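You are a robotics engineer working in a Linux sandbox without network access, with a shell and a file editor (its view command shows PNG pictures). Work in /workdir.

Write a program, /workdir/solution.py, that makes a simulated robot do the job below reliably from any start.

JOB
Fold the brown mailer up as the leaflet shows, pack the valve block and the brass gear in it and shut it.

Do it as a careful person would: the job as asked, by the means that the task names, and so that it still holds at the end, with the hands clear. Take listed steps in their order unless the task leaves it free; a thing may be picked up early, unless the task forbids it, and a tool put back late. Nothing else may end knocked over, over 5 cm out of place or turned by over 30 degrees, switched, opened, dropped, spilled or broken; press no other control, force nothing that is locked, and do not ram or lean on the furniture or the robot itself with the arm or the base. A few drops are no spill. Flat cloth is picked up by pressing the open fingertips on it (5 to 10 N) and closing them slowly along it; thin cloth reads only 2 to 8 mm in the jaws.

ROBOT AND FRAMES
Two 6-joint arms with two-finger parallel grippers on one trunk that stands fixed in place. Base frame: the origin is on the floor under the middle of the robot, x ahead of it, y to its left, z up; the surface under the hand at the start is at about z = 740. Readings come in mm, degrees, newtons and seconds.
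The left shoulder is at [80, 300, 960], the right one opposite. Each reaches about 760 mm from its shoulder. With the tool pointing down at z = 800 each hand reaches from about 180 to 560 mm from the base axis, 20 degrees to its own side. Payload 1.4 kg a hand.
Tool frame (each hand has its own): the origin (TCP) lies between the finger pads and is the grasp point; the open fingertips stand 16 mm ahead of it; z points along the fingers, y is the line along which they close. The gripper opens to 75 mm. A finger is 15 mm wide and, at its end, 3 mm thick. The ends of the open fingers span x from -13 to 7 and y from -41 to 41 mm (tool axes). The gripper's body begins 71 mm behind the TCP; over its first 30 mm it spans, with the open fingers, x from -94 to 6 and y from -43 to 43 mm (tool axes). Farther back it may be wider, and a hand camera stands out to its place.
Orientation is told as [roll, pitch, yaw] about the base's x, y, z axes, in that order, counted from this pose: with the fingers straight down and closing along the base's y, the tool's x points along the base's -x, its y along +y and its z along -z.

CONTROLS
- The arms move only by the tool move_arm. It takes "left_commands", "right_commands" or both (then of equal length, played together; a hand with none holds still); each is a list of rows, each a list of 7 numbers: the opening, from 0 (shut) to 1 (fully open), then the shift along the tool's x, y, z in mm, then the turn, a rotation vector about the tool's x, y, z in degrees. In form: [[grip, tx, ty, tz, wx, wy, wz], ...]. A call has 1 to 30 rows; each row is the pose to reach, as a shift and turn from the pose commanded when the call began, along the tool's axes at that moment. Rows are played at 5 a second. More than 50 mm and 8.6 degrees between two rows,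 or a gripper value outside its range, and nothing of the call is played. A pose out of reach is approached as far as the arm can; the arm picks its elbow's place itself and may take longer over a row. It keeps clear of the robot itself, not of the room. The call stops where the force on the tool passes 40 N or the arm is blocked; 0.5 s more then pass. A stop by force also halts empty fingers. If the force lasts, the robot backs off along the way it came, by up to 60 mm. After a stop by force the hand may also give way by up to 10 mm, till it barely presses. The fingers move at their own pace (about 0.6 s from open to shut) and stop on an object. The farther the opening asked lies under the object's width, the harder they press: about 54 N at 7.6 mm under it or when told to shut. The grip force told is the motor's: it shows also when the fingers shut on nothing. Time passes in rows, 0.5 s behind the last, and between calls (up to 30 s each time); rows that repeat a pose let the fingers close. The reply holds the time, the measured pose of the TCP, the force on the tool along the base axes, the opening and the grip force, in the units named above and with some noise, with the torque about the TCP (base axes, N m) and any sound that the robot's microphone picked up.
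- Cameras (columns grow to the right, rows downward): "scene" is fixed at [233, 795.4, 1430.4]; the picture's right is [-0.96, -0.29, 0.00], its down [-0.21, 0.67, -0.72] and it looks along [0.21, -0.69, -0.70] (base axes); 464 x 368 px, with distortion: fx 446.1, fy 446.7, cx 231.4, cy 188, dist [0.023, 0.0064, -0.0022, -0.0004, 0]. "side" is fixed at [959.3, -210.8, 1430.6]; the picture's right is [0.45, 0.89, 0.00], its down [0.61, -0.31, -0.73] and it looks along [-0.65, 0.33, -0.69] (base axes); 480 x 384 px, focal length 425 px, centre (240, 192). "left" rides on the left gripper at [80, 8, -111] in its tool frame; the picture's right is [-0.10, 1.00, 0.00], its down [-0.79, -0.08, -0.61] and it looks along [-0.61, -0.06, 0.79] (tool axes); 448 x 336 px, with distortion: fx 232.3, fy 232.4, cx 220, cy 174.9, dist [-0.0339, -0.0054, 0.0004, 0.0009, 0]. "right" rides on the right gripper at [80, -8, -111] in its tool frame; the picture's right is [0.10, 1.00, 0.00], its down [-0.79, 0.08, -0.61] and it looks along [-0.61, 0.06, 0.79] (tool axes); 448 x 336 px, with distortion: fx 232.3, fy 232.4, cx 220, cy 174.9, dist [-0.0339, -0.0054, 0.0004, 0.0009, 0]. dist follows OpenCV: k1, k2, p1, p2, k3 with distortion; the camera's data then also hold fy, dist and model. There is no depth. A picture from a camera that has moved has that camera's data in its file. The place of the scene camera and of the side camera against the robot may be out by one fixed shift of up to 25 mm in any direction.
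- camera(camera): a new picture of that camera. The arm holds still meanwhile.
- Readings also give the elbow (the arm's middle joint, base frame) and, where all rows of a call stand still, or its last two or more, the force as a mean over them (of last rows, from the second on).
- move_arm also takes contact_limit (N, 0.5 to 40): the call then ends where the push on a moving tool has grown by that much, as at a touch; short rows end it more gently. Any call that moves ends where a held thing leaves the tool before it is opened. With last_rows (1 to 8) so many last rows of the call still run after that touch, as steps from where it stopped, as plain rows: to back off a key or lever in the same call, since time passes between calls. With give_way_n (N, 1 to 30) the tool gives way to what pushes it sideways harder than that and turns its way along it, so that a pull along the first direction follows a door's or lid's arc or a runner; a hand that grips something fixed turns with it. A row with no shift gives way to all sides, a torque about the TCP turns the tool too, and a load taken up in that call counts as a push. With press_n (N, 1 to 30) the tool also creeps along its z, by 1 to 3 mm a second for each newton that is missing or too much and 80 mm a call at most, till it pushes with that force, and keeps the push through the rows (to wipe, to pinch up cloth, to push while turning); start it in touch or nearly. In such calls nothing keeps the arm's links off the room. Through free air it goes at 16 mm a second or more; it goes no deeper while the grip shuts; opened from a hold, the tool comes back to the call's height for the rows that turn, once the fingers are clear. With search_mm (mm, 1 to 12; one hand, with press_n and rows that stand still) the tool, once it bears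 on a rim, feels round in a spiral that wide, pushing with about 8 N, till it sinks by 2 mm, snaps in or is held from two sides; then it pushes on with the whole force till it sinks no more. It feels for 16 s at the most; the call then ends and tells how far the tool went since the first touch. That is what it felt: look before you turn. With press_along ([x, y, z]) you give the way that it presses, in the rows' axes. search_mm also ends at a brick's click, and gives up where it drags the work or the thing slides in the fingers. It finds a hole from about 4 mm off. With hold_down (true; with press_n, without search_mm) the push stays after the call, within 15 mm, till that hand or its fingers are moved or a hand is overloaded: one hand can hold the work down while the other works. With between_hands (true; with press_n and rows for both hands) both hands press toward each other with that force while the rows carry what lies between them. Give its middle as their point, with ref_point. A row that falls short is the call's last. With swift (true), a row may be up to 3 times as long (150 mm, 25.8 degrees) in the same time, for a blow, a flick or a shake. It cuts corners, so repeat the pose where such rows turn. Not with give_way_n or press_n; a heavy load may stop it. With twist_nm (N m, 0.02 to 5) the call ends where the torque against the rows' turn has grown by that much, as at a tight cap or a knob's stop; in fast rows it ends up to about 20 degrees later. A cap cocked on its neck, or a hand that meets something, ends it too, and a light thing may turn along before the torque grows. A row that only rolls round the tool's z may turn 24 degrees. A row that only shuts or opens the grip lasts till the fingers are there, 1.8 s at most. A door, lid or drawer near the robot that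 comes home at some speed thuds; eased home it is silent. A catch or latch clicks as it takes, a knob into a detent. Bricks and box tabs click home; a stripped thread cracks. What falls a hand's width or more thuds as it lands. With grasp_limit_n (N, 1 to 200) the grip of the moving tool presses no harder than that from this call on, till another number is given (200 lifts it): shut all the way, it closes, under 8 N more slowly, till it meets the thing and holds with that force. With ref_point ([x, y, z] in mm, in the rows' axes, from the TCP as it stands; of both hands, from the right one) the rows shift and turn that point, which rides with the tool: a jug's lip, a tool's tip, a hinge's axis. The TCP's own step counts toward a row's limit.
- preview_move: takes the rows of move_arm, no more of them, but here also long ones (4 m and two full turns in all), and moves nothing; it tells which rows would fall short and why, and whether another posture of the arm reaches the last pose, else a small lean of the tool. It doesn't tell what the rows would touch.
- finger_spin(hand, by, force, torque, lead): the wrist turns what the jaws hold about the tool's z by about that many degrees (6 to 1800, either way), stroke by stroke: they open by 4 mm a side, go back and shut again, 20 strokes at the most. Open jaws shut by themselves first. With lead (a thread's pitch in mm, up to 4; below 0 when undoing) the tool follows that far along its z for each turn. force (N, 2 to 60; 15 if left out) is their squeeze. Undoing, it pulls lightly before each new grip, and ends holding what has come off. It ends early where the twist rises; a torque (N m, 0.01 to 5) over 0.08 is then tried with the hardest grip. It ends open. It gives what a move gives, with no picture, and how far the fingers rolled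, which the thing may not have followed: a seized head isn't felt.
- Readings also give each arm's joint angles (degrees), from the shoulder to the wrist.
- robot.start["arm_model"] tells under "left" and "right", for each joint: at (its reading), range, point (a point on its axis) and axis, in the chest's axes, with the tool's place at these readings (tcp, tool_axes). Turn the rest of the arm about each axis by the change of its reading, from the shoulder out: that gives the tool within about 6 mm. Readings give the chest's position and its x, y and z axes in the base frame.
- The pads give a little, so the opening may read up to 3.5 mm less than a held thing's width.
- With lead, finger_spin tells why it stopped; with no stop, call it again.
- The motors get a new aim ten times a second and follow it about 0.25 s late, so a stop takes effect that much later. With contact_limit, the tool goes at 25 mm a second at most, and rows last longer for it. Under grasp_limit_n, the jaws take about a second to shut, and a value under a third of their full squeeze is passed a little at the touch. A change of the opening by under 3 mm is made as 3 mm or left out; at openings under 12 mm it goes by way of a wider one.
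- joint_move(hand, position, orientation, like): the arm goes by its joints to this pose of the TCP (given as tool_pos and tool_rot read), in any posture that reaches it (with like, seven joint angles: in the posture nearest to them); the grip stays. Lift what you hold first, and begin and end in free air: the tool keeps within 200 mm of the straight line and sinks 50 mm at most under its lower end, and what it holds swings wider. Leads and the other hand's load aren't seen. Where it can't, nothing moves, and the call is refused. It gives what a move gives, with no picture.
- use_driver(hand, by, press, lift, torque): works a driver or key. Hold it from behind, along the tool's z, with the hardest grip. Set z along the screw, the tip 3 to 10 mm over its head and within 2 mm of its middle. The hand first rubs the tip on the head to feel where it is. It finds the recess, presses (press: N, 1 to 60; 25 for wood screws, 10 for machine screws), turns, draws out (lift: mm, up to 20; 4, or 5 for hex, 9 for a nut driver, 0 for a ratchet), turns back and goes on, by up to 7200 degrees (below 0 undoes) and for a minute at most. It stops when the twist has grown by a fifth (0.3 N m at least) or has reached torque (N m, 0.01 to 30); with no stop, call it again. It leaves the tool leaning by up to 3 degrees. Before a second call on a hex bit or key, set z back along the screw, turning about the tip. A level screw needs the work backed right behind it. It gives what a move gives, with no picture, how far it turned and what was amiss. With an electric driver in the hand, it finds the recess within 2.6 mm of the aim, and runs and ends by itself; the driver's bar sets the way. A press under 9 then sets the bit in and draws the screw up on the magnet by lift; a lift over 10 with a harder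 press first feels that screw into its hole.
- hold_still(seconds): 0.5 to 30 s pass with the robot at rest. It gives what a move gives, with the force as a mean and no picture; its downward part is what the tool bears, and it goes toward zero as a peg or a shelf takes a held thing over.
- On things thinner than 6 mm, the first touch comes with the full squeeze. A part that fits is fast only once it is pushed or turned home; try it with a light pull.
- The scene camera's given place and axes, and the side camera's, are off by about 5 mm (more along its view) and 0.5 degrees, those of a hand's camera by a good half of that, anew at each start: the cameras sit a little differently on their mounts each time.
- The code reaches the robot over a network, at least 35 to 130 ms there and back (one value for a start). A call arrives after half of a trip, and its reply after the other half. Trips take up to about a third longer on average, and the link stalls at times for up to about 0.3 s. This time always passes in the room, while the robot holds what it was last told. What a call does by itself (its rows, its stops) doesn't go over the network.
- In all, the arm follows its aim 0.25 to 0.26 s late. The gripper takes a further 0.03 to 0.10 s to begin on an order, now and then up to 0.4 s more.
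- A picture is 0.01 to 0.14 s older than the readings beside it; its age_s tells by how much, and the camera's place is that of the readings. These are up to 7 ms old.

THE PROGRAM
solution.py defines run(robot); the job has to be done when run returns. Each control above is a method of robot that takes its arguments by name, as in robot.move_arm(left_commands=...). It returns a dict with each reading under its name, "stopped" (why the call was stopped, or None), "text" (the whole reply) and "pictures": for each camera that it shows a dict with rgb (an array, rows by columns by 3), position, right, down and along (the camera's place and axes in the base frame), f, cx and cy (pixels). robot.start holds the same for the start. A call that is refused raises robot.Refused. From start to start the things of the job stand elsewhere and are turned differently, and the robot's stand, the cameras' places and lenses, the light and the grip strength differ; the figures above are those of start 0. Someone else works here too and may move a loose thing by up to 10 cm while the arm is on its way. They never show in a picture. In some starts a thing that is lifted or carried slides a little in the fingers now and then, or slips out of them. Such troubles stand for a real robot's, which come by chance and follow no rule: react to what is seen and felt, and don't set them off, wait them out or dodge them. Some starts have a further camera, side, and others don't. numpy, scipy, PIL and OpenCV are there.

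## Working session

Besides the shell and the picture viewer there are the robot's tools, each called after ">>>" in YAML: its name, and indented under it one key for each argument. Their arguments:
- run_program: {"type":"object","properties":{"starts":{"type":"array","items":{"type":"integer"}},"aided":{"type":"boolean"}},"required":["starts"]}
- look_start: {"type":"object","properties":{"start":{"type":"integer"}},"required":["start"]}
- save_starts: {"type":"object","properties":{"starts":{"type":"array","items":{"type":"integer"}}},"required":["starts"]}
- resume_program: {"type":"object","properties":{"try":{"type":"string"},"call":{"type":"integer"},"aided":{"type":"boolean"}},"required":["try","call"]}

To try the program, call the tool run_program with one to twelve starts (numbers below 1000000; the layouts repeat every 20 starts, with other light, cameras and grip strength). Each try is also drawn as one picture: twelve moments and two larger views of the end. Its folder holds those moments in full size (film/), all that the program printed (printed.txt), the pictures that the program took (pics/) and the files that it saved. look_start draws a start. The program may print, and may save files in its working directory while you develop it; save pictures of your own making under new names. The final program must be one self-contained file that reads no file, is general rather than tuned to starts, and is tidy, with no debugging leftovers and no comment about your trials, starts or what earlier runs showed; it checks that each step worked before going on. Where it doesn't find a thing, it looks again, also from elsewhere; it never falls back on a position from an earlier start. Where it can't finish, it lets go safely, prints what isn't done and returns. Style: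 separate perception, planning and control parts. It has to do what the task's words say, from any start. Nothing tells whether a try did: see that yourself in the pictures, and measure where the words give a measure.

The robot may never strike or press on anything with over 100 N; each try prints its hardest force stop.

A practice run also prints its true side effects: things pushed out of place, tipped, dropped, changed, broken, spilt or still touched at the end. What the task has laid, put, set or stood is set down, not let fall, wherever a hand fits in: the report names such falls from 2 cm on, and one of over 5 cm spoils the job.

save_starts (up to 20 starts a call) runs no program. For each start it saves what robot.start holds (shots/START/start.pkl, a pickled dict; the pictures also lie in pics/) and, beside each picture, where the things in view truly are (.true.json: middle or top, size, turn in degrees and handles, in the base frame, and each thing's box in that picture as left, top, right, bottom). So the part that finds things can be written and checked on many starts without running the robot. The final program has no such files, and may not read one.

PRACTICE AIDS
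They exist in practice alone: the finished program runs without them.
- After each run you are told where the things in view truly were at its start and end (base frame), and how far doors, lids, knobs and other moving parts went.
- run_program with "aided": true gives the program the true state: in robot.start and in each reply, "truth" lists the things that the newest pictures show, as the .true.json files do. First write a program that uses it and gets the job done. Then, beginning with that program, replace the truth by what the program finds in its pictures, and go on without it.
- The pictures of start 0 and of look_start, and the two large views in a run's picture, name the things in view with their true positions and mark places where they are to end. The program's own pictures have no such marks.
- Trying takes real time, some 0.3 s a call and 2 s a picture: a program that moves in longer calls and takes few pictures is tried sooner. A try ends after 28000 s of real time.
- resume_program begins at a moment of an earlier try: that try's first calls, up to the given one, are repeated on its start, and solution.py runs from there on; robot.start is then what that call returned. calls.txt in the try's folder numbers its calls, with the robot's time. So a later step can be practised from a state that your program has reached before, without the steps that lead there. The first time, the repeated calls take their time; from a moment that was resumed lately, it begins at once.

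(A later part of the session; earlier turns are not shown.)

```bash
cd /workdir && cat src/e_control.py
```

```text
# ======================================================================
# Control
# ======================================================================

BRISK = dict(step=35, spin=6.5)


class Trouble(Exception):
    """A step did not go as planned."""


class Slip(Trouble):
    """The fingers lost touch with what was between them."""


def row_named(text, last):
    """The row of a call that a reply's text speaks of."""
    row = re.search(r"rows? (\d+)", text)
    return min(int(row[1]), last) if row else last


class Hand:
    """One arm: what it last read and what it was last told."""

    def __init__(self, name, start):
        self.name = name
        self.model = ArmModel(start["arm_model"][name], np.array(start["chest position"]))
        self.calibration, self.card_colour = Calibration(self.model), CARD_COLOUR
        self.read(start)
        self.halt(min(self.width, OPENING))

    def read(self, reply):
        self.reading = pose(reply[f"{self.name}_tool_pos"], from_rpy(*reply[f"{self.name}_tool_rot"]))
        self.joints = np.array(reply[f"{self.name}_joint angles"])[ArmModel.JOINTS]
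        self.width = reply[f"{self.name}_gripper_width"]
        self.squeeze = reply[f"{self.name}_gripper_force"]
        self.force = np.array(reply[f"{self.name}_ft_force"])
        self.torque = np.array(reply[f"{self.name}_ft_torque"])

    @property
    def pose(self):
        """Where the tool truly is."""
        return self.calibration.correction(self.joints) @ self.reading

    @property
    def lag(self):
        """From where the pushing point of the tool is to where it should be."""
        return apply(self.aim.pose, self.aim.point) - apply(self.pose, self.aim.point)

    def halt(self, opening):
        """The command now stands where the tool is."""
        self.command, self.aim, self.adrift = self.reading, Way(self.pose, opening), False
        self.aimed_joints, self.heading = self.joints + self.calibration.offsets(self.joints), np.zeros(6)

    def command_for(self, way):
        """The pose to command next: it makes up for calibration, friction and the force wanted, as far as a row can."""
        goal = inverse(self.calibration.base) @ way.pose
        joints = self.model.solve(goal, self.aimed_joints)[0]
        self.heading = np.clip(self.heading + (joints - self.aimed_joints) / 0.4, -1, 1)
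        lead = (self.model.FRICTION * self.heading - self.calibration.offsets(joints)
                + self.model.deflection(joints, apply(goal, way.point), way.force))
        self.aim, self.aimed_joints = way, joints
        wanted = self.model.chain(joints + lead)[0] @ inverse(self.model.chain(joints)[0]) @ goal
        change = motion_vector(inverse(self.command) @ wanted)
        return between(self.command, wanted, 1 / max(1, np.linalg.norm(change[:3]) / 49, np.linalg.norm(change[3:]) / 8.3))


class Body:
    """Moves the hands through true poses and takes pictures."""

    def __init__(self, robot):
        self.robot = robot
        self.hands = {name: Hand(name, robot.start) for name in HANDS}
        self.heard, self.table = [], None

    def __getitem__(self, name):
        return self.hands[name]

    def _take_in(self, reply):
        for hand in self.hands.values():
            hand.read(reply)
        self.heard += [str(value) for key, value in reply.items() if key == "heard" and value]

    def _rows(self, paths, step, spin):
        """Paths of equal length, cut in step into way points of one row each."""
        rows = [{name: self[name].aim for name in paths}]
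        for ways in zip(*paths.values()):
            last, count = rows[-1], 1
            for name, way in zip(paths, ways):
                change = motion_vector(inverse(last[name].pose) @ way.pose)
                count = max(count, np.linalg.norm(change[:3]) / step, np.linalg.norm(change[3:]) / spin,
                            np.linalg.norm(way.force - last[name].force) / 4)
            count = int(np.ceil(count))
            rows += [{name: last[name].toward(way, k / count) for name, way in zip(paths, ways)}
                     for k in range(1, count + 1)]
        return rows[1:]

    def _play(self, rows, **options):
        """One call of the robot."""
        commands = {name: [self[name].command] for name in rows[0]}
        for name, told in commands.items():
            hand, options[f"{name}_commands"] = self[name], []
            for row in rows:
                hand.command = hand.command_for(row[name])
                told.append(hand.command)
                grip = float(np.clip(row[name].opening / OPENING, 0, 1))
                options[f"{name}_commands"].append([grip] + motion_vector(inverse(told[0]) @ hand.command).tolist())
        try:
            reply = self.robot.move_arm(**options)
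        except self.robot.Refused as refusal:
            self._ended_at(commands, 0)
            raise Trouble(f"a move was refused ({refusal})") from None
        self._take_in(reply)
        if reply["stopped"]:
            for name in commands:
                self[name].halt(self[name].aim.opening)
            raise (Slip if "left the tool" in reply["stopped"] else Trouble)(reply["stopped"])
        for key, text in reply.items():
            if "out of reach" in key:
                self._ended_at(commands, row_named(text, len(rows)))
                raise Trouble(f"{key}: {text}")

    def _ended_at(self, commands, row):
        """The robot keeps the command of that row, or one near it."""
        for name, told in commands.items():
            self[name].halt(self[name].aim.opening)
            self[name].command, self[name].adrift = told[row], row > 0

    def anchor(self, name):
        """In free air: makes the robot's command the one that is reckoned with here."""
        hand = self[name]
        try:
            self._take_in(self.robot.joint_move(hand=name, position=hand.command[:3, 3].tolist(),
                                                orientation=to_rpy(hand.command[:3, :3]).tolist()))
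        except self.robot.Refused:
            hand.command = hand.command @ inverse(hand.aim.pose) @ hand.pose
        hand.adrift = False

    def follow(self, paths, step=10.0, spin=5.0, carrying=False, **options):
        """Plays a path for each hand named; step and spin limit the mm and degrees of a row."""
        rows = self._rows(paths, step, spin)
        for name in paths:
            if max(intrusion(row[name], self.table) for row in rows) > max(intrusion(self[name].aim, self.table), 0) + 1:
                raise Trouble("there is no room for the hand")
        while rows:
            played = 30
            try:
                self._play(rows[:played], **options)
            except Slip as slip:
                if carrying:
                    raise
                played = row_named(str(slip), min(len(rows), played) - 1)
                rows[played:] = self._rows({name: [row[name] for row in rows[played:]] for name in paths}, step, spin)
            rows = rows[played:]

    def move(self, name, *path, **options):
        self.follow({name: path}, **options)

    def look(self, name):
        """A picture from one hand's camera."""
        own = self[name]
        view = View(self.robot.camera(camera=name)["pictures"][name], name, own.joints)
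        view.pose = own.calibration.camera(view.joints, view.reported)
        view.balance(own.card_colour)
        for hand in self.hands.values():
            parts = [apply(hand.pose, part) for part in hand_parts(hand.width)]
            view.hide(parts[:-1] if hand is own else parts + hand.model.links(hand.joints), 6)
        return view


class Worker:
    """The motions of the job. They are planned in the frame of self.mailer, which is what was last seen."""

    def __init__(self, body):
        self.body, self.mailer = body, None
        self.holds = {}  # hand -> (what it holds by, the way point that it keeps)

    # ---- moving and holding

    def move(self, hand, *path, **options):
        """Plays a path planned in the mailer's frame; a hand that holds the mailer pushes against it."""
        paths = {hand: placed(hand, self.mailer.frame, path)}
        if OTHER[hand] in self.holds:
            hold = self.holds[OTHER[hand]][1]
            pushes = [way.force * (1, 1, 0) for way in paths[hand]]
            paths[OTHER[hand]] = [hold.pushing(hold.force - min(0.85 * np.linalg.norm(push), 8) * unit(push)) for push in pushes]
        self.body.follow(paths, **options)

    def travel(self, hand, *path):
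        self.move(hand, *path, **BRISK)

    def here(self, hand):
        """The way point that a hand aims at, in the mailer's frame."""
        return unplaced(hand, self.mailer.frame, self.body[hand].aim).pushing((0, 0, 0))

    def post(self, hands, *ways):
        self.body.follow({hand: placed(hand, STATION, ways) for hand in hands}, **BRISK)

    def rest(self, *hands):
        away = [hand for hand in hands if not np.allclose(self.body[hand].aim.pose, placed(hand, STATION, [REST])[0].pose)]
        if away:
            self.post(away, REST)
        for hand in hands:
            if self.body[hand].adrift:
                self.body.anchor(hand)

    def keep(self, hand, by):
        self.holds[hand] = by, self.body[hand].aim

    def holding(self, hand, by):
        return hand in self.holds and self.holds[hand][0] is by

    def hold(self, hand, hold):
        """One hand presses on the card; the other is left free, at rest."""
        if not self.holding(hand, hold):
            self.free_hands()
            self.travel(hand, hold.entry, withdrawn(hold.way, 90), withdrawn(hold.way, 12))
            self.move(hand, hold.way, hold.way.pushing(-hold.force * Z))
            self.keep(hand, hold)

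    def let_go(self, hand):
        by, way = self.holds.pop(hand)[0], self.here(hand)
        if isinstance(by, Hold):
            self.move(hand, way, way.shifted(8 * Z))
            self.travel(hand, withdrawn(way.shifted(8 * Z), 90))
        else:
            self.move(hand, way, way, *[way._replace(opening=36)] * 3)
            self.travel(hand, self.here(hand).shifted((-10, 0, 35)), self.here(hand).shifted((-30, 0, 80)))

    def free_hands(self):
        for hand in list(self.holds):
            self.let_go(hand)
        self.rest(*HANDS)

    def insist(self, hand, way):
        """Pushes harder for as long as the fingers stay short of a way point."""
        for gain in (1.4, 1.8, 2.3):
            if self.body[hand].lag @ unit(self.body[hand].aim.force) > 1:
                self.move(hand, *[way.pushing(gain * way.force)] * 2)

    def edge_away(self, hand, *shifts):
        """Makes the first of these shifts that the arm can make."""
        for shift in shifts:
            try:
                return self.body.move(hand, *[self.body[hand].aim.shifted(shift)] * 2, step=20)
            except Trouble:
                continue

    def back_off(self):
        """After a trouble: both hands stop pushing, then each opens, draws back along its fingers and rises."""
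        with suppress(Trouble):
            self.body.follow({hand: slack([self.body[hand].aim] * 3) for hand in HANDS})
        for hand in sorted(HANDS, key=lambda name: name in self.holds):
            self.holds.pop(hand, None)
            arm, aside = self.body[hand], SIDE[hand] * Y
            if arm.pose[2, 3] < TABLE + 195 or abs(arm.pose[1, 3]) < 150:
                arm.aim = Way(arm.aim.pose, min(max(arm.width + 12, 30), OPENING) if arm.width > 1.5 else 0.0)
                back = 10 * Z - 70 * arm.pose[:3, 2]
                self.edge_away(hand, 0 * Z)
                self.edge_away(hand, back, back * (0, 1, 1), 20 * X + 50 * aside + 50 * Z, 50 * aside)
                rise = max(TABLE + 150 - arm.pose[2, 3], 0) * Z
                self.edge_away(hand, rise, rise + 60 * aside)
            self.rest(hand)

    # ---- sliding the mailer

    def slide_blank(self, goal):
        """The notches rise with the back wall, and a push up there would tip the blank over."""
        purchase = NOTCH if self.mailer.angles["back"] < 5 else BETWEEN_TABS
        paths = {hand: sliding(hand, self.body[hand].model, self.body.table, purchase, self.mailer.frame, goal) for hand in HANDS}
        if None in paths.values():
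            raise Trouble("the hands can't reach the mailer")
        for part, pace in ((slice(2), BRISK), (slice(2, -1), dict(step=7)), (slice(-1, None), BRISK)):
            self.body.follow({hand: path[part] for hand, path in paths.items()}, **pace)

    def slide_box(self, hand, goal):
        """One hand takes the front wall and slides the box to a frame."""
        self.hold_front_wall(hand, 0)
        self.body.move(hand, *[placed(hand, between(self.mailer.frame, goal, share), [on_front_wall(0)])[0] for share in (0.5, 1, 1)])
        self.mailer = Mailer(goal, self.mailer.angles)
        self.let_go(hand)

    # ---- front and back walls, ears

    def lift_edge(self, hand, flap, angle):
        """Catches the edge of a flap that lies flat, and lifts it till it stays raised."""
        self.travel(hand, flap.way(flap.length + 6, 80), flap.way(flap.length + 6, 20))
        self.move(hand, *flap.catching(), *lift_path(flap, angle), step=4)
        self.move(hand, *release_path(flap, angle))
        self.travel(hand, self.here(hand).shifted(8 * flap.outward + 60 * Z))

    def lift_by_ear_root(self, hand):
        path = ear_root_path()
        self.travel(hand, path[0].shifted((-20, 40, 40)), path[0])
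        self.move(hand, *path[1:], step=6)
        self.move(hand, *slack(path[:6:-1]))
        self.travel(hand, self.here(hand).shifted((0, 40, 5)), self.here(hand).shifted((0, 80, 25)))

    def push_lid(self, hand, to):
        path = sweep(at_back_wall, self.mailer.angles["back"] - 12, to)
        entry = slack(path)[0]
        self.travel(hand, entry.shifted((-30, 130, 40)), entry.shifted((-6, 100, 0)))
        self.move(hand, entry, *path[1:], path[-1])
        self.move(hand, *slack(sweep(at_back_wall, to, sprung_back(to) - 8)))
        self.travel(hand, self.here(hand).shifted((0, 100, 0)), self.here(hand).shifted((-30, 130, 20)))

    def push_front_wall(self, hand):
        """Folds the front wall nearly onto the floor, so that it springs back to upright."""
        start = self.mailer.angles["front"]
        entry = slack([at_front_wall(start)])[0]
        self.travel(hand, entry.shifted((-10, 0, 90)), entry.shifted((-10, 0, 15)))
        self.move(hand, entry.shifted(-10 * X), entry, *sweep(at_front_wall, start, 132))
        for angle in range(136, 166, 4):
            self.move(hand, at_front_wall(angle - 2), at_front_wall(angle))
            if np.linalg.norm(self.body[hand].force) > (22 if angle > 155 else 30):
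                break
        self.move(hand, *slack(sweep(at_front_wall, angle, 80)))
        self.travel(hand, self.here(hand).shifted((0, 10, 70)))

    def nudge_front_wall(self, hand):
        path = sweep(nudging_front_wall, min(self.mailer.angles["front"] - 15, 55), 96)
        self.travel(hand, withdrawn(path[0], 70).shifted(30 * Z), withdrawn(path[0], 10).shifted(15 * Z))
        self.move(hand, *path, path[-1])
        self.move(hand, *slack(path[::-3]), withdrawn(slack(path)[1], 60))

    def fold_ear(self, hand, wall, to=170):
        def way_at(angle):
            return at_ear(wall, stands - np.interp(angle, (110, 160), (0, 10 if wall == "front" else 4)), angle)

        stands, start = self.mailer.angles[wall], self.mailer.angles[f"{hand} {wall} ear"]
        entry = slack([way_at(start)])[0]
        behind = -(18 if wall == "front" else 12) * ear_pose(wall, stands, start)[:3, 2]
        self.travel(hand, withdrawn(entry, 90).shifted(behind + 30 * Z), withdrawn(entry, 35).shifted(behind))
        self.move(hand, entry.shifted(behind), entry, *sweep(way_at, start, to), way_at(to))
        self.move(hand, *slack(sweep(way_at, to, 80)))
        self.travel(hand, withdrawn(self.here(hand), 90))

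    # ---- side walls

    def hold_back_wall(self, hand):
        """Takes the back wall by its ear and turns it nearly upright."""
        start = self.mailer.angles["back"]
        self.travel(hand, on_back_ear(start, 40, 80), on_back_ear(start, 40, 40))
        self.move(hand, on_back_ear(start, 40))
        self.move(hand, *[on_back_ear(start)] * 5, grasp_limit_n=200)
        self.turn_back_wall(hand, 76)

    def turn_back_wall(self, hand, to):
        self.move(hand, *sweep(lambda angle: on_back_ear(angle).pushing(-np.interp(angle, (40, 70), (4, 12)) * Z),
                               self.mailer.angles["back"], to))
        self.keep(hand, on_back_ear)
        self.mailer = self.mailer.folded({"back": to})

    def raise_side(self, hand):
        """Brings the side up to 105 degrees, from under it or, where it is bent further, from beside it."""
        start = sum(self.mailer.angles[f"{hand} {part}"] for part in SIDE_PARTS)
        if start < 50:
            entry = slack([at_side(8)])[0]
            self.travel(hand, withdrawn(entry, 60).shifted(40 * Z), withdrawn(entry, 35))
            self.move(hand, entry, *sweep(at_side, 8, 105))
        else:
            entry = slack([at_side(45)])[0]
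            self.travel(hand, entry.shifted((0, 50, 70)), entry.shifted((0, 30, -35)))
            self.move(hand, entry.shifted((0, -30, -25)), at_side(90).shifted(-45 * Z), at_side(105).shifted(-30 * Z))

    def roll_side(self, hand):
        for start, end in ((105, 165), (165, 180), (180, 195), (195, 255)):
            self.move(hand, *sweep(at_side, start, end))

    def seat_side(self, hand):
        """Pinches the double wall and presses it home; tells whether its tabs clicked."""
        heard = len(self.body.heard)
        for _ in range(4):
            self.move(hand, at_foot_of_side(34, 7), *[at_foot_of_side(0, 7)] * 4, *[at_foot_of_side(0)] * 3, grasp_limit_n=200, spin=2)
            if self.body[hand].width < 10.5:
                break
        self.move(hand, *[at_foot_of_side(20)] * 3, on_rim(20, 5))
        self.move(hand, *[on_rim(0, 5)] * 6, grasp_limit_n=7)
        for force in (8, 14, 18, 22):
            self.move(hand, *[on_rim(0, 0, force)] * 2)
            if np.linalg.norm(self.body[hand].force) > 30:
                break
        self.move(hand, *[on_rim(20, 0, force - 2)] * 3)
        self.move(hand, on_rim(24), on_rim(24, 6))
        return any("click" in sound for sound in self.body.heard[heard:])

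    def hold_side(self, hand):
        """Takes the finished double wall, from just over it."""
        self.move(hand, on_rim(24, 3), on_rim(24, 0, 6), *[on_rim(0, 0, 14)] * 5, grasp_limit_n=25)
        self.keep(hand, on_rim)

    # ---- items

    def straddle(self, item, grasp):
        """Brings the open fingers down on either side of an item."""
        hand, way = self.body[grasp.hand], grasp.way(min(item.width + 28, OPENING))
        self.body.move(hand.name, withdrawn(way, 35), step=25)
        self.body.move(hand.name, way, way)
        if hand.lag[2] < -7:
            raise Trouble(f"a finger came down on the {item.name}")

    def take(self, item, grasp):
        """Closes on an item and lifts it a little; tells how much higher than planned the fingers hold it."""
        hand = grasp.hand
        self.body.move(hand, *[grasp.way(0)] * 6, grasp_limit_n=200)
        higher = -self.body[hand].lag[2]
        self.carry(item, hand)
        self.carry(item, hand, grasp.way(0, 22))
        return higher

    def carry(self, item, hand, *path, step=20):
        if path:
            self.body.move(hand, *path, step=step, carrying=True)
        if abs(self.body[hand].width - item.width + 1.5) > 5:
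            raise Slip(f"the {item.name} is not in the fingers")

    def set_down(self, item, hand, way):
        self.carry(item, hand, way.shifted(8 * Z), way, way.pushing(-2 * Z), step=10)
        free = way._replace(opening=item.width + 12)
        self.body.move(hand, *[free] * 4, free.shifted(25 * Z))
        self.body.move(hand, withdrawn(free.shifted(65 * Z), 20), withdrawn(free.shifted(65 * Z), 70), **BRISK)

    def put_aside(self, item, grasp, parking):
        higher = self.take(item, grasp)
        self.carry(item, grasp.hand, parking.way(0, 22))
        self.set_down(item, grasp.hand, parking.way(0, higher))

    def put_in(self, item, grasp):
        hand, frame = grasp.hand, self.mailer.frame
        down = grasp._replace(frame=frame @ pose((*item.spot, CARD))).way(0, self.take(item, grasp))
        u, out = frame[:3, 0], SIDE[hand] * frame[:3, 1]
        beside = down.shifted(-10 * u + (205 - SIDE[hand] * item.spot[1]) * out)
        self.carry(item, hand, beside.shifted(25 * Z))
        self.carry(item, hand, beside.shifted(88 * Z), down.shifted(-6 * u + 86 * Z), step=32)
        self.carry(item, hand, down.shifted(-3 * u + 40 * Z), step=10)
        self.set_down(item, hand, down)

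    # ---- wings, tuck and lid

    def hold_front_wall(self, hand, force=15):
        entry = on_front_wall(36)
        self.travel(hand, entry.shifted((-10, 30, 85)), entry.shifted((0, 0, 45)))
        self.move(hand, entry, *[on_front_wall(0)] * 5, on_front_wall(0).pushing(-force * Z), grasp_limit_n=200)
        self.keep(hand, on_front_wall)
        if self.body[hand].width < 1:
            raise Trouble("the fingers missed the front wall")

    def fold_wing(self, hand):
        start = self.mailer.angles[f"{hand} wing"]
        entry = slack([at_wing(start)])[0]
        behind = -10 * lid_panel("left wing", wing=start)[:3, 2]
        self.travel(hand, entry.shifted(behind + (-25, 105, 50)), entry.shifted(behind + (0, 55, 15)))
        self.move(hand, entry.shifted(behind), entry, *sweep(at_wing, start, 90))
        self.move(hand, *sweep(at_wing, 90, 170), *[at_wing(170)] * 2, grasp_limit_n=25)
        self.move(hand, *slack(sweep(at_wing, 170, 75, 16)))
        self.travel(hand, self.here(hand).shifted((0, 70, 25)))

    def bend_tuck(self, hand):
        start = max(self.mailer.angles["tuck"], 0)
        entry = on_tuck(start, 44).shifted(20 * X)
        self.travel(hand, withdrawn(entry, 55).shifted((-30, 30, 0)), withdrawn(entry, 45))
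        self.move(hand, entry, *[on_tuck(start)] * 5, grasp_limit_n=200)
        self.move(hand, *sweep(lambda angle: on_tuck(angle).pushing((min(angle / 6, 2), 0, -8)), start, 72))
        over = sweep(lambda angle: on_tuck(angle, 22).pushing((2, 0, -5.5)), 72, 100)
        self.move(hand, *over)
        self.insist(hand, over[-1])
        self.move(hand, *sweep(lambda angle: on_tuck(angle, 22), 100, 72), on_tuck(55, 34))
        self.travel(hand, withdrawn(self.here(hand), 50))

    def crease_lid(self, hand):
        entry = over_tuck(-40)
        self.travel(hand, entry.shifted((-40, 30, 35)), entry.shifted(15 * Z))
        self.move(hand, *sweep(over_tuck, -40, JAW_DEPTH))
        self.move(hand, *sweep(carrying_lid, 0, 52, 5))
        self.move(hand, *sweep(lambda angle: carrying_lid(angle, 40, 1), 52, 34), *[carrying_lid(34, 68, 0)] * 3)
        self.travel(hand, withdrawn(self.here(hand), 80))

    def shut_lid(self, hand):
        """Steers the tuck in behind the front wall, then presses the lid down."""
        lid, tuck = self.mailer.angles["lid"], self.mailer.angles["tuck"]
        entry = astride_lid(lid, tuck)
        self.travel(hand, entry.shifted((-20, 60, 70)), entry.shifted(45 * Z), entry.shifted(20 * Z))
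        self.move(hand, entry, *[astride_lid(*stage) for stage in ((35, 88, 2), (44, 96, 3)) if stage[0] > lid])
        self.move(hand, astride_lid(max(lid, 47), 112, 3), astride_lid(max(lid, 50), 128, 4))
        for angle in (60, 68):
            self.move(hand, astride_lid(max(lid, angle - 4), 128, 5), astride_lid(max(lid, angle), 126, 6))
        self.move(hand, astride_lid(70, 100, 7), on_lid(72, 5, 65, 7), on_lid(76, -8, OPENING, 7), on_lid(80, -8, OPENING, 7))
        self.press_lid(hand)

    def press_lid(self, hand):
        for force in (8, 14):
            self.move(hand, *[on_lid(90, -8, OPENING, force)] * 3)
        self.move(hand, self.here(hand), self.here(hand).shifted(30 * Z), step=4)
        self.travel(hand, withdrawn(self.here(hand), 110))
```

```bash
cd /workdir && cat src/d_planning.py
```

```text
# ======================================================================
# Planning: tool poses for the left hand in the mailer's frame; the right hand mirrors them
# ======================================================================

MIRROR = np.diag([1.0, -1.0, 1.0, 1.0])


def attitude(lean, swing=0.0, spin=0.0):
    """The hand leans outward by lean, that lean is swung toward the robot, and the hand spins about its fingers."""
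    return turn(Z, swing) @ turn(X, -lean) @ from_rpy(0, 0, spin)


class Way(NamedTuple):
    """A way point: the tool's pose, the opening, and the force with which a point of the tool pushes."""
    pose: np.ndarray
    opening: float
    force: np.ndarray = np.zeros(3)
    point: np.ndarray = TIP

    def shifted(self, shift):
        return self._replace(pose=pose(shift) @ self.pose)

    def pushing(self, force):
        return self._replace(force=np.array(force, float))

    def toward(self, other, share):
        rot = between(self.pose, other.pose, share)[:3, :3]
        opening, force, point, place = (a + share * (b - a) for a, b in zip(
            (*self[1:], apply(self.pose, self.point)), (*other[1:], apply(other.pose, other.point))))
        return Way(pose(place - rot @ point, rot), opening, force, point)


def fingertip_at(place, rot, opening=0.0, finger=1):
    """The way point that puts the inner edge of one fingertip at a place."""
    point = TIP + finger * opening / 2 * Y
    return Way(pose(np.array(place, float) - rot @ point, rot), opening, point=point)


def placed(hand, frame, path):
    """A path planned for the left hand, for this hand in the base frame."""
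    flip = np.eye(4) if hand == "left" else MIRROR
    return [Way(frame @ flip @ way.pose @ flip, way.opening, (frame @ flip)[:3, :3] @ way.force, apply(flip, way.point))
            for way in path]


def unplaced(hand, frame, way):
    """The reverse of placed, for one way point."""
    flip = np.eye(4) if hand == "left" else MIRROR
    return placed(hand, flip @ inverse(frame) @ flip, [way])[0]


def withdrawn(way, distance):
    """A way point drawn back along the fingers."""
    return way.shifted(-distance * way.pose[:3, 2])


CREASE_MOMENT = 1.95  # N mm for each mm of a crease's length
ABOVE_TABLE = 2.0


def finger_attitude(heading, tilt, lean):
    """The fingers close along a heading; the hand leans along it, and tilts across it to its camera's side."""
    return turn(Z, heading) @ turn(X, -lean) @ turn(Y, -tilt) @ from_rpy(0, 0, 0)


class Flap(NamedTuple):
    """A flap that lies flat and is lifted by its edge with the inner face of one open finger."""
    hinge: np.ndarray
    outward: np.ndarray
    length: float
    moment: float
    thrust: float
    rot: np.ndarray
    finger: int

    def way(self, reach, height, push=(0, 0), across=0.0, rot=None, opening=OPENING):
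        place = self.hinge + reach * self.outward + height * Z + across * Y
        way = fingertip_at(place, self.rot if rot is None else rot, opening, self.finger)
        return way.pushing(push[0] * self.outward + push[1] * Z)

    def catching(self):
        """Down on the table beside the edge; the press then eases slowly, till the finger slides against the edge."""
        beside, thrust = self.length + 6, min(self.thrust, 9)
        path = [self.way(beside, 10), self.way(beside, ABOVE_TABLE - 4, (0, -5))]
        path += [self.way(self.length, ABOVE_TABLE - 4 * share, (-thrust, -5 * share)) for share in np.linspace(1, 0, 10)]
        return path + [self.way(self.length, ABOVE_TABLE, (-self.thrust, 0))] * 2

    def on_edge(self, angle, share=1.0):
        """The fingertip bears on the edge, along the flap; friction carries the flap."""
        along, across = share * self.thrust, share * min(1, angle / 13) * self.moment / self.length
        push = -along * cos(angle) - across * sin(angle), across * cos(angle) - along * sin(angle)
        opening = np.interp(angle, (25, 70), (OPENING, 38))
        return self.way(self.length * cos(angle), ABOVE_TABLE + self.length * sin(angle), push, opening=opening)

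    def on_pad(self, angle, **more):
        """The edge of the raised flap lies against the finger's pad."""
        across = self.moment / self.length
        along = np.interp(angle, (25, 60), (1.2, 0)) * across
        push = -along * cos(angle) - across * sin(angle), across * cos(angle) - along * sin(angle)
        return self.way(self.length * cos(angle) + CARD / 2 * sin(angle), self.length * sin(angle) - 16, push, **more)

    def on_face(self, angle, lever, moment, **more):
        force = moment / lever
        return self.way(lever * cos(angle) + CARD / 2 * sin(angle), CARD / 2 * (1 - cos(angle)) + lever * sin(angle),
                        (-force * sin(angle), force * cos(angle)), **more)


WALL_MOMENT = CREASE_MOMENT * 2 * EAR_HINGE
FRONT = Flap(np.array([-HALF_DEPTH, 24, 0]), -X, WALL, WALL_MOMENT, 15, finger_attitude(-90, 15, -5), -1)
BACK_EAR = Flap(np.array([83, EAR_HINGE, 0]), Y, EAR, CREASE_MOMENT * 58, 8, finger_attitude(0, 12, 6), 1)
SIDE_WALL = Flap(np.array([0, HALF_WIDTH, 0]), Y, 129.8, CREASE_MOMENT * 115, 5, finger_attitude(0, 25, 5), 1)


def holding(u, v, tilt=35.0, back=8.0):
    """Shut fingertips on the card; the hand is narrow along u."""
    return fingertip_at((u, v, CARD + 5 * sin(tilt) + 3 * sin(back)), finger_attitude(-90, tilt, -back))


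class Hold(NamedTuple):
    """Shut fingertips press on the card; the hand comes in from a way point."""
    way: Way
    force: float
    back: float = 90.0
    aside: tuple = (0, 0, 0)

    @property
    def entry(self):
        return withdrawn(self.way, self.back).shifted(self.aside)


HOLD_FOR_BACK = Hold(holding(15, 15, 35, 13), 18)
HOLD_FOR_FRONT = Hold(holding(36, -8, 35, -20), 16, 90, (-30, 0, 20))
HOLD_ASIDE = Hold(fingertip_at((0, 42, CARD + 2.5), finger_attitude(0, 18, 14)), 14, 120, (0, 30, 0))
HOLD_OUTSIDE = Hold(fingertip_at((15, 151, CARD + 2.5), finger_attitude(0, 10, 26)), 16)


def _posts(*posts, opening=0.0):
    return [Way(pose(place, finger_attitude(*angles)), opening) for place, angles in posts]


STATION = pose((370, 0, TABLE))  # the frame of the poses that don't depend on where the mailer lies
REST, *LOOKOUTS = _posts(((-60, 300, 200), (-45, 10, 0)), ((15, 220, 215), (-26, 7, 0)), ((-40, 260, 205), (-122, 8, 11)))
SURVEY = _posts(((-25, 205, 130), (-100, 25, -35)), ((55, 0, 120), (-90, 10, 5)), ((15, 140, 130), (-40, 40, 60)),
                ((-50, 40, 175), (55, -10, 50)), ((-65, 30, 155), (40, 30, 5)), ((45, 95, 100), (45, 35, -5)),
                ((40, 75, 135), (55, -20, -5)))
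SEARCH = _posts(((30, 370, 215), (0, 10, 0)), ((110, 340, 200), (5, 28, 0)), ((-60, 380, 220), (0, -8, 0)),
                ((100, 170, 210), (-10, 22, 0)))
OVER_BOX = _posts(((-40, 150, 150), (-80, 5, 0)), ((-14, 22, 105), (-90, -7, 0)), opening=OPENING)  # in the mailer's frame
SHELF_FRONT, SHELF_TOP = 175.0, 865.0


def intrusion(way, table):
    """How far a hand would reach into the robot's own shelf, or past the free top of the table, where the leaflet leans."""
    x, y, z = apply(way.pose, np.vstack(hand_parts(way.opening) + [CAMERA_STICK])).T
    depth = np.minimum(SHELF_FRONT - x, SHELF_TOP - z)
    if table:
        depth = np.maximum(depth, np.minimum(x - 0.4 * (z - TABLE) - table.far, 320 - np.abs(y)))
    return depth.max()


def feasible(arm, table, path):
    """Whether an arm reaches these way points with room to spare."""
    joints = arm.middle
    for way in path:
        joints, miss = arm.solve(way.pose, joints)
        if miss > 0.5 or np.abs(joints[:, None] - arm.range).min() < 4 or intrusion(way, table) > -6:
            return False
        if np.linalg.norm(arm.chain(joints)[1][3] - arm.points[1]) > arm.stretch - 8:
            return False
    return True


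class Purchase(NamedTuple):
    """Where shut fingertips bear on the blank's rim to slide it: they come down at the mouth and move in to the seat."""
    mouth: tuple
    seat: tuple
    attitudes: tuple


NOTCH = Purchase((128, 125), (121, 101), ((-90, 16, 0), (-90, 16, -10), (-65, 20, -18), (-45, 25, -25)))
BETWEEN_TABS = Purchase((0, 246), (0, 225), ((-90, -6, 0), (-90, 0, 0), (-45, 0, 0)))


def sliding(hand, arm, table, purchase, start, goal):
    """The path that takes the blank from one frame to another. The fingers lean ahead, so that their tips brush the table lightly."""
    mouth, seat = (np.array([u, SIDE[hand] * v, -1.0]) for u, v in purchase[:2])
    line = [apply(between(start, goal, share), seat) for share in (0, 0.25, 0.5, 0.75, 1, 1, 1)]
    places = [apply(start, mouth) + height * Z for height in (90, 20, 8, 0)] + line
    places += [line[-1] + 2 * Z, apply(goal, 0.6 * seat + 0.4 * mouth) + 10 * Z, apply(goal, mouth) + 90 * Z]
    for ahead, angles in product((15, 7, 0), purchase.attitudes):
        upright = placed(hand, np.eye(4), [Way(pose(rot=finger_attitude(*angles)), 0)])[0].pose[:3, :3]
        rot = turn(unit(np.cross(Z, line[-1] - line[0])), ahead) @ upright
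        path = [fingertip_at(place + np.abs(rot[2, :2]) @ (5.5, 3) * Z, rot) for place in places]
        if feasible(arm, table, path):
            return path
    return None


class Grasp(NamedTuple):
    """The fingers reach down the sides of an item; they close along y of the frame."""
    hand: str
    frame: np.ndarray
    tilt: float
    lean: float

    def way(self, opening, height=0.0):
        place = 2 * self.tilt / PACKING_TILT, 0, 5.5 + height + max(opening, 36) / 2 * abs(sin(self.lean))
        return placed(self.hand, self.frame, [fingertip_at(place, finger_attitude(0, self.tilt, self.lean), opening, 0)])[0]

    def reachable(self, arm, table):
        return feasible(arm, table, [withdrawn(self.way(OPENING), back) for back in (HOVER, 100, 80, 60, 0)] + [self.way(0, 25)])


PACKING_TILT, HOVER = 35.0, 120.0
CLEARING = 355.0  # how far to either side the hands pass low over the table while they fold


def grasps(hand, item, frame):
    """Ways to take an item, the best first."""
    turns = np.arange(-120, 76, 15) if item.round else wrap(SIDE[hand] * yaw_of(frame) + np.array([0, 180]))
    options = [(abs(heading + 10) / 60 + abs(tilt - PACKING_TILT) / 4 + abs(lean) / 3, heading, tilt, lean)
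               for heading in turns if -140 < heading < 95 for tilt in (PACKING_TILT, 45, 20, 5) for lean in (0, -7, 7, -13, 13)]
    return [Grasp(hand, on_table(*frame[:2, 3], SIDE[hand] * heading, TABLE), tilt, lean) for _, heading, tilt, lean in sorted(options)]


def gap_to_blank(point, start, goal):
    """How near the flat blank comes to a point while it slides from one frame to another."""
    spots = np.array([apply(inverse(between(start, goal, share)), point) for share in np.linspace(0, 1, 12)])
    return 0.0 if (panel_at(spots) >= 0).any() else np.linalg.norm((spots[:, None] - EDGE_POINT)[..., :2], axis=2).min()


def out_of_the_way(item, frame, start, goal):
    return np.abs(apply(frame, item.corners)[:, 1]).min() > CLEARING and gap_to_blank(frame[:3, 3], start, goal) > item.radius + 12


def parking_places(hand, item, table, start, goal):
    """Frames where an item can wait while the mailer is folded, the best first."""
    frames = [on_table(x, SIDE[hand] * y, 0, TABLE) for y in (395, 430, 465, 500) for x in (430, 480, 380, 530, 330)]
    return [frame for frame in frames if table.bears(frame[:3, 3], item.radius + 15) and out_of_the_way(item, frame, start, goal)]


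def lift_path(flap, angle):
    """From the caught edge up to an angle."""
    return [flap.on_edge(a) for a in np.linspace(0, angle, int(angle // 6) + 1)[1:]]


def sprung_back(angle):
    """Where a crease comes to rest after it was folded to an angle."""
    return 0.57 * (angle - 12)


def release_path(flap, angle):
    """Back down to where the flap rests, and off its edge."""
    rest = sprung_back(angle)
    back = [flap.on_edge(a, share) for a, share in zip(np.linspace(angle, rest, 4), (0.7, 0.5, 0.3, 0))]
    return back + [back[-1].shifted(10 * flap.outward + 3 * Z)]


def wall_moment(angle):
    """What it takes to hold a wall at an angle; near the floor its ears press on the side walls."""
    return np.interp(angle, (0, 13, 133, 146), (0, 1, 1, 2.5)) * WALL_MOMENT


def sweep(way_at, start, end, step=8):
    return [way_at(a) for a in np.linspace(start, end, int(abs(end - start) // step) + 2)]


def slack(path):
    return [way.pushing((0, 0, 0)) for way in path]


def behind_back_wall(angle, lever, v, gap):
    """A place outside the back wall, or the lid that goes on from it, and the push that holds the wall there."""
    bend = min(angle, 13) * max(0, 1 - WALL / lever)
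    outward = np.array([sin(angle + bend), 0, -cos(angle + bend)])
    top = np.array([HALF_DEPTH + WALL * cos(angle), v, CARD / 2 + WALL * sin(angle)])
    place = top + (lever - WALL) * np.cross(outward, Y) + (CARD / 2 + gap) * outward
    return place, -outward * wall_moment(angle) / lever


def ear_root_path():
    """One open finger slides in under the raised ear, wedges it up and lifts the back wall by the ear's root."""
    flat, steep, thrust = attitude(62, 10), attitude(38, 5), np.array([0, -6, 0])
    path = [fingertip_at((u, v, z), flat, OPENING) for u, v, z in ((95, 165, 50), (97, 152, 9), (104, 112, 5))]
    path += [fingertip_at((106, v, 3), rot, OPENING).pushing(thrust * k) for v, rot, k in ((103, flat, 0.5), (98, steep, 1))]
    for angle in (0, 6, 13, 22, 32, 42, 52):
        place, push = behind_back_wall(angle, 49.5, 98, -3)
        path.append(fingertip_at(place, turn(Y, -0.8 * angle) @ steep, OPENING).pushing(push + thrust))
    return path


def at_back_wall(angle):
    """Shut fingers carry the lid's far end over, and move down to the wall for the last of the way."""
    share = np.interp(angle, (80, 115), (0, 1))
    rot = between(pose(rot=attitude(72, np.interp(angle, (25, 70), (17, 10)))), pose(rot=finger_attitude(-90, 42, 5)), share)[:3, :3]
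    place, push = behind_back_wall(angle, np.interp(angle, (25, 95, 115, 138), (180, 176, 125, 66)), 84 - 20 * share, 7 - 3.5 * share)
    point = TIP - 24 * (1 - share) * Z
    return Way(pose(place - rot @ point, rot), 0.0, push, point)


def at_front_wall(angle):
    """The near finger pushes the wall over; the wall's top passes between the fingers."""
    rot = finger_attitude(-90, np.interp(angle, (40, 80), (15, 35)), -np.interp(angle, (100, 150), (5, 10)))
    more = dict(rot=rot, across=np.interp(angle, (70, 130), (0, 22)), opening=np.interp(angle, (45, 100), (OPENING, 24)))
    return FRONT.on_pad(angle, **more) if angle < 85 else FRONT.on_face(angle, np.interp(angle, (110, 140), (45, 50)), 0.7 * WALL_MOMENT, **more)


def nudging_front_wall(angle):
    return FRONT.on_face(angle, 50, 0.3 * WALL_MOMENT, rot=finger_attitude(-90, 38, -22), across=36, opening=0).shifted(-3 * X)


def ear_pose(wall, wall_angle, angle):
    return Mailer(np.eye(4), {wall: wall_angle, f"left {wall} ear": angle}).panel_poses()[f"left {wall} ear"]


def at_ear(wall, wall_angle, angle):
    """Shut fingers on the outer face of the left ear of the front or back wall."""
    panel, lever = ear_pose(wall, wall_angle, angle), 40
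    if wall == "front":
        u, gap = -HALF_DEPTH - np.interp(angle, (60, 120), (12, 20)), 5.5
        rot = finger_attitude(-90, np.interp(angle, (60, 130), (42, 38)), np.interp(angle, (0, 150), (-8, 8)))
    else:
        u, gap = HALF_DEPTH + np.interp(angle, (20, 90), (36, 25)), 4
        rot = finger_attitude(0, np.interp(angle, (20, 100), (12, 32)), np.interp(angle, (10, 90, 150), (62, 30, 25)))
    place = apply(panel, (u, EAR_HINGE + lever, -gap))
    return fingertip_at(place, rot).pushing(panel[:3, 2] * CREASE_MOMENT * 58 / lever)


def on_back_ear(wall_angle, opening=0.0, height=0.0):
    """The fingers take the back wall's ear by its faces and turn with the wall."""
    place = apply(ear_pose("back", wall_angle, 90), (HALF_DEPTH + 33, EAR_HINGE + 37, CARD / 2))
    return fingertip_at(place + height * (Z - 0.85 * X), finger_attitude(0, max(wall_angle - 45, -2) + height / 4, 0), opening, 0)


def at_side(angle):
    """Up to 90 degrees the side rises as one; from there to 270 the inner wall rolls over, ending between the fingers."""
    bend = max(angle - 90, 0)
    angles = {"left outer": min(angle, 90), "left rim": min(bend, 90), "left inner": max(bend - 90, 0)}
    panel = Mailer(np.eye(4), angles).panel_poses()["left inner"]
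    lever = np.interp(angle, (40, 90), (45, 34))
    rot = finger_attitude(0, np.interp(angle, (10, 70, 150), (12, 30, 38)), np.interp(angle, (10, 90, 180, 250), (62, 22, 18, 0)))
    place = apply(panel, (0, 168.1 + lever, -np.interp(angle, (90, 180, 230), (5, 3, 0))))
    across = (HALF_WIDTH + CARD / 2 - place[1]) / rot[1, 1]
    opening = np.interp(angle, (90, 130), (0, 60)) if angle < 180 else min(60, across + 2)
    force = CREASE_MOMENT * 112 / (lever + np.interp(angle, (90, 105), (70, 3))) * panel[:3, 2]
    if angle > 180:
        force[1] = -np.interp(angle, (180, 240), (0, 2))
    return fingertip_at(place, rot, opening, -1).pushing(force)


def on_rim(opening, height=0.0, force=0.0):
    """The fingers straddle the double wall, and the palm lies over its top."""
    rot = finger_attitude(0, 43, 0)
    return Way(pose(np.array([-30, 94.5, 68 + height]) - rot @ PALM, rot), opening, -force * Z, PALM)


def at_foot_of_side(opening, lean=0.0):
    """The fingertips straddle the double wall just over the floor."""
    return fingertip_at((0, 100.5 - max(opening, 12) / 2 + 3 * (opening > 0), 9.5), finger_attitude(0, 28, lean), opening, 0)


def lid_panel(name, lid=0.0, tuck=0.0, wing=0.0):
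    return Mailer(np.eye(4), {"back": 90, "lid": lid, "tuck": tuck, "left wing": wing}).panel_poses()[name]


LID_ROOT, LID_END = HALF_DEPTH + WALL, HALF_DEPTH + WALL + LID


def on_front_wall(opening):
    return fingertip_at((-HALF_DEPTH, 25, 38), finger_attitude(-90, 30, 0), opening, 0)


def at_wing(angle):
    """The near finger pushes the wing round; the far one comes up behind the lid and bears against it."""
    panel, lever = lid_panel("left wing", wing=angle), 36
    rot = finger_attitude(-90, np.interp(angle, (0, 60, 115), (52, 58, 76)), 0)
    place = apply(panel, (LID_ROOT + 50, HALF_LID + lever, -np.interp(angle, (0, 90), (5, 0))))
    opening = min(60, HALF_DEPTH + CARD / 2 + np.interp(angle, (105, 135), (14, 0)) - place[0])
    force = CREASE_MOMENT * 100 / lever * panel[:3, 2]
    force[0] = min(force[0], 0)
    return fingertip_at(place, rot, opening, -1).pushing(force * np.interp(angle, (130, 165), (1, 0)))


def on_tuck(angle, opening=0.0):
    """The fingers take the tuck by its faces and turn with it; opened, the upper one pushes it on."""
    place = apply(lid_panel("tuck", tuck=angle), (LID_END + 41, 25, 0 if opening else CARD / 2))
    return fingertip_at(place, finger_attitude(-90, 45, -min(angle, 72)), opening, 1)


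JAW_DEPTH = 45.0


def over_tuck(depth):
    """The jaws go down over the lid and narrow, so that the near finger folds the tuck in between them."""
    far, near = np.interp(depth, (8, 32), (22, 2)), np.interp(depth, (-26, 0, 20, JAW_DEPTH), (-39, -45, -43, -38))
    place, opening = (HALF_DEPTH + CARD / 2 + far, 20, WALL + LID + 3 - depth), far - near
    force = np.interp(depth, (-25, 0, 25), (0, 4, 4)) * np.array([0.15, 0, -1])
    return fingertip_at(place, finger_attitude(-90, 35, 0), opening, 1).pushing(force)


def carrying_lid(angle, opening=40.0, force=4.0):
    """Lid and tuck lie between the jaws and turn with the hand; the far pad bears on the lid's end."""
    lean = angle + min(angle / 2, 4)
    place = apply(lid_panel("lid", lid=angle), (LID_END + CARD / 2, 20, 0)) + JAW_DEPTH * np.array([sin(lean), 0, -cos(lean)])
    return fingertip_at(place, finger_attitude(-90, 35, -lean), opening, 1).pushing(-force * Z)


def astride_lid(lid, tuck, force=0.0):
    """One fingertip stands on the tuck and, once the hand may lean, one on the lid; each stays on its spot."""
    near = apply(lid_panel("tuck", lid=lid, tuck=tuck), (LID_END + 35, 20, 0))
    span = apply(lid_panel("lid", lid=lid), (LID_END - 42, 20, 0)) - near
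    rot = finger_attitude(-90, 28, -max(np.degrees(np.arctan2(span[2], span[0])), 0))
    return fingertip_at(near - 2.5 * rot[:, 2], rot, np.linalg.norm(span), -1).pushing(-force * Z)


def on_lid(lid, lean, opening, force):
    """The far fingertip presses on the lid."""
    place = apply(lid_panel("lid", lid=lid), (LID_END - 42, 20, -2.5))
    return fingertip_at(place, finger_attitude(-90, 28, -lean), opening, 1).pushing(-force * Z)
```

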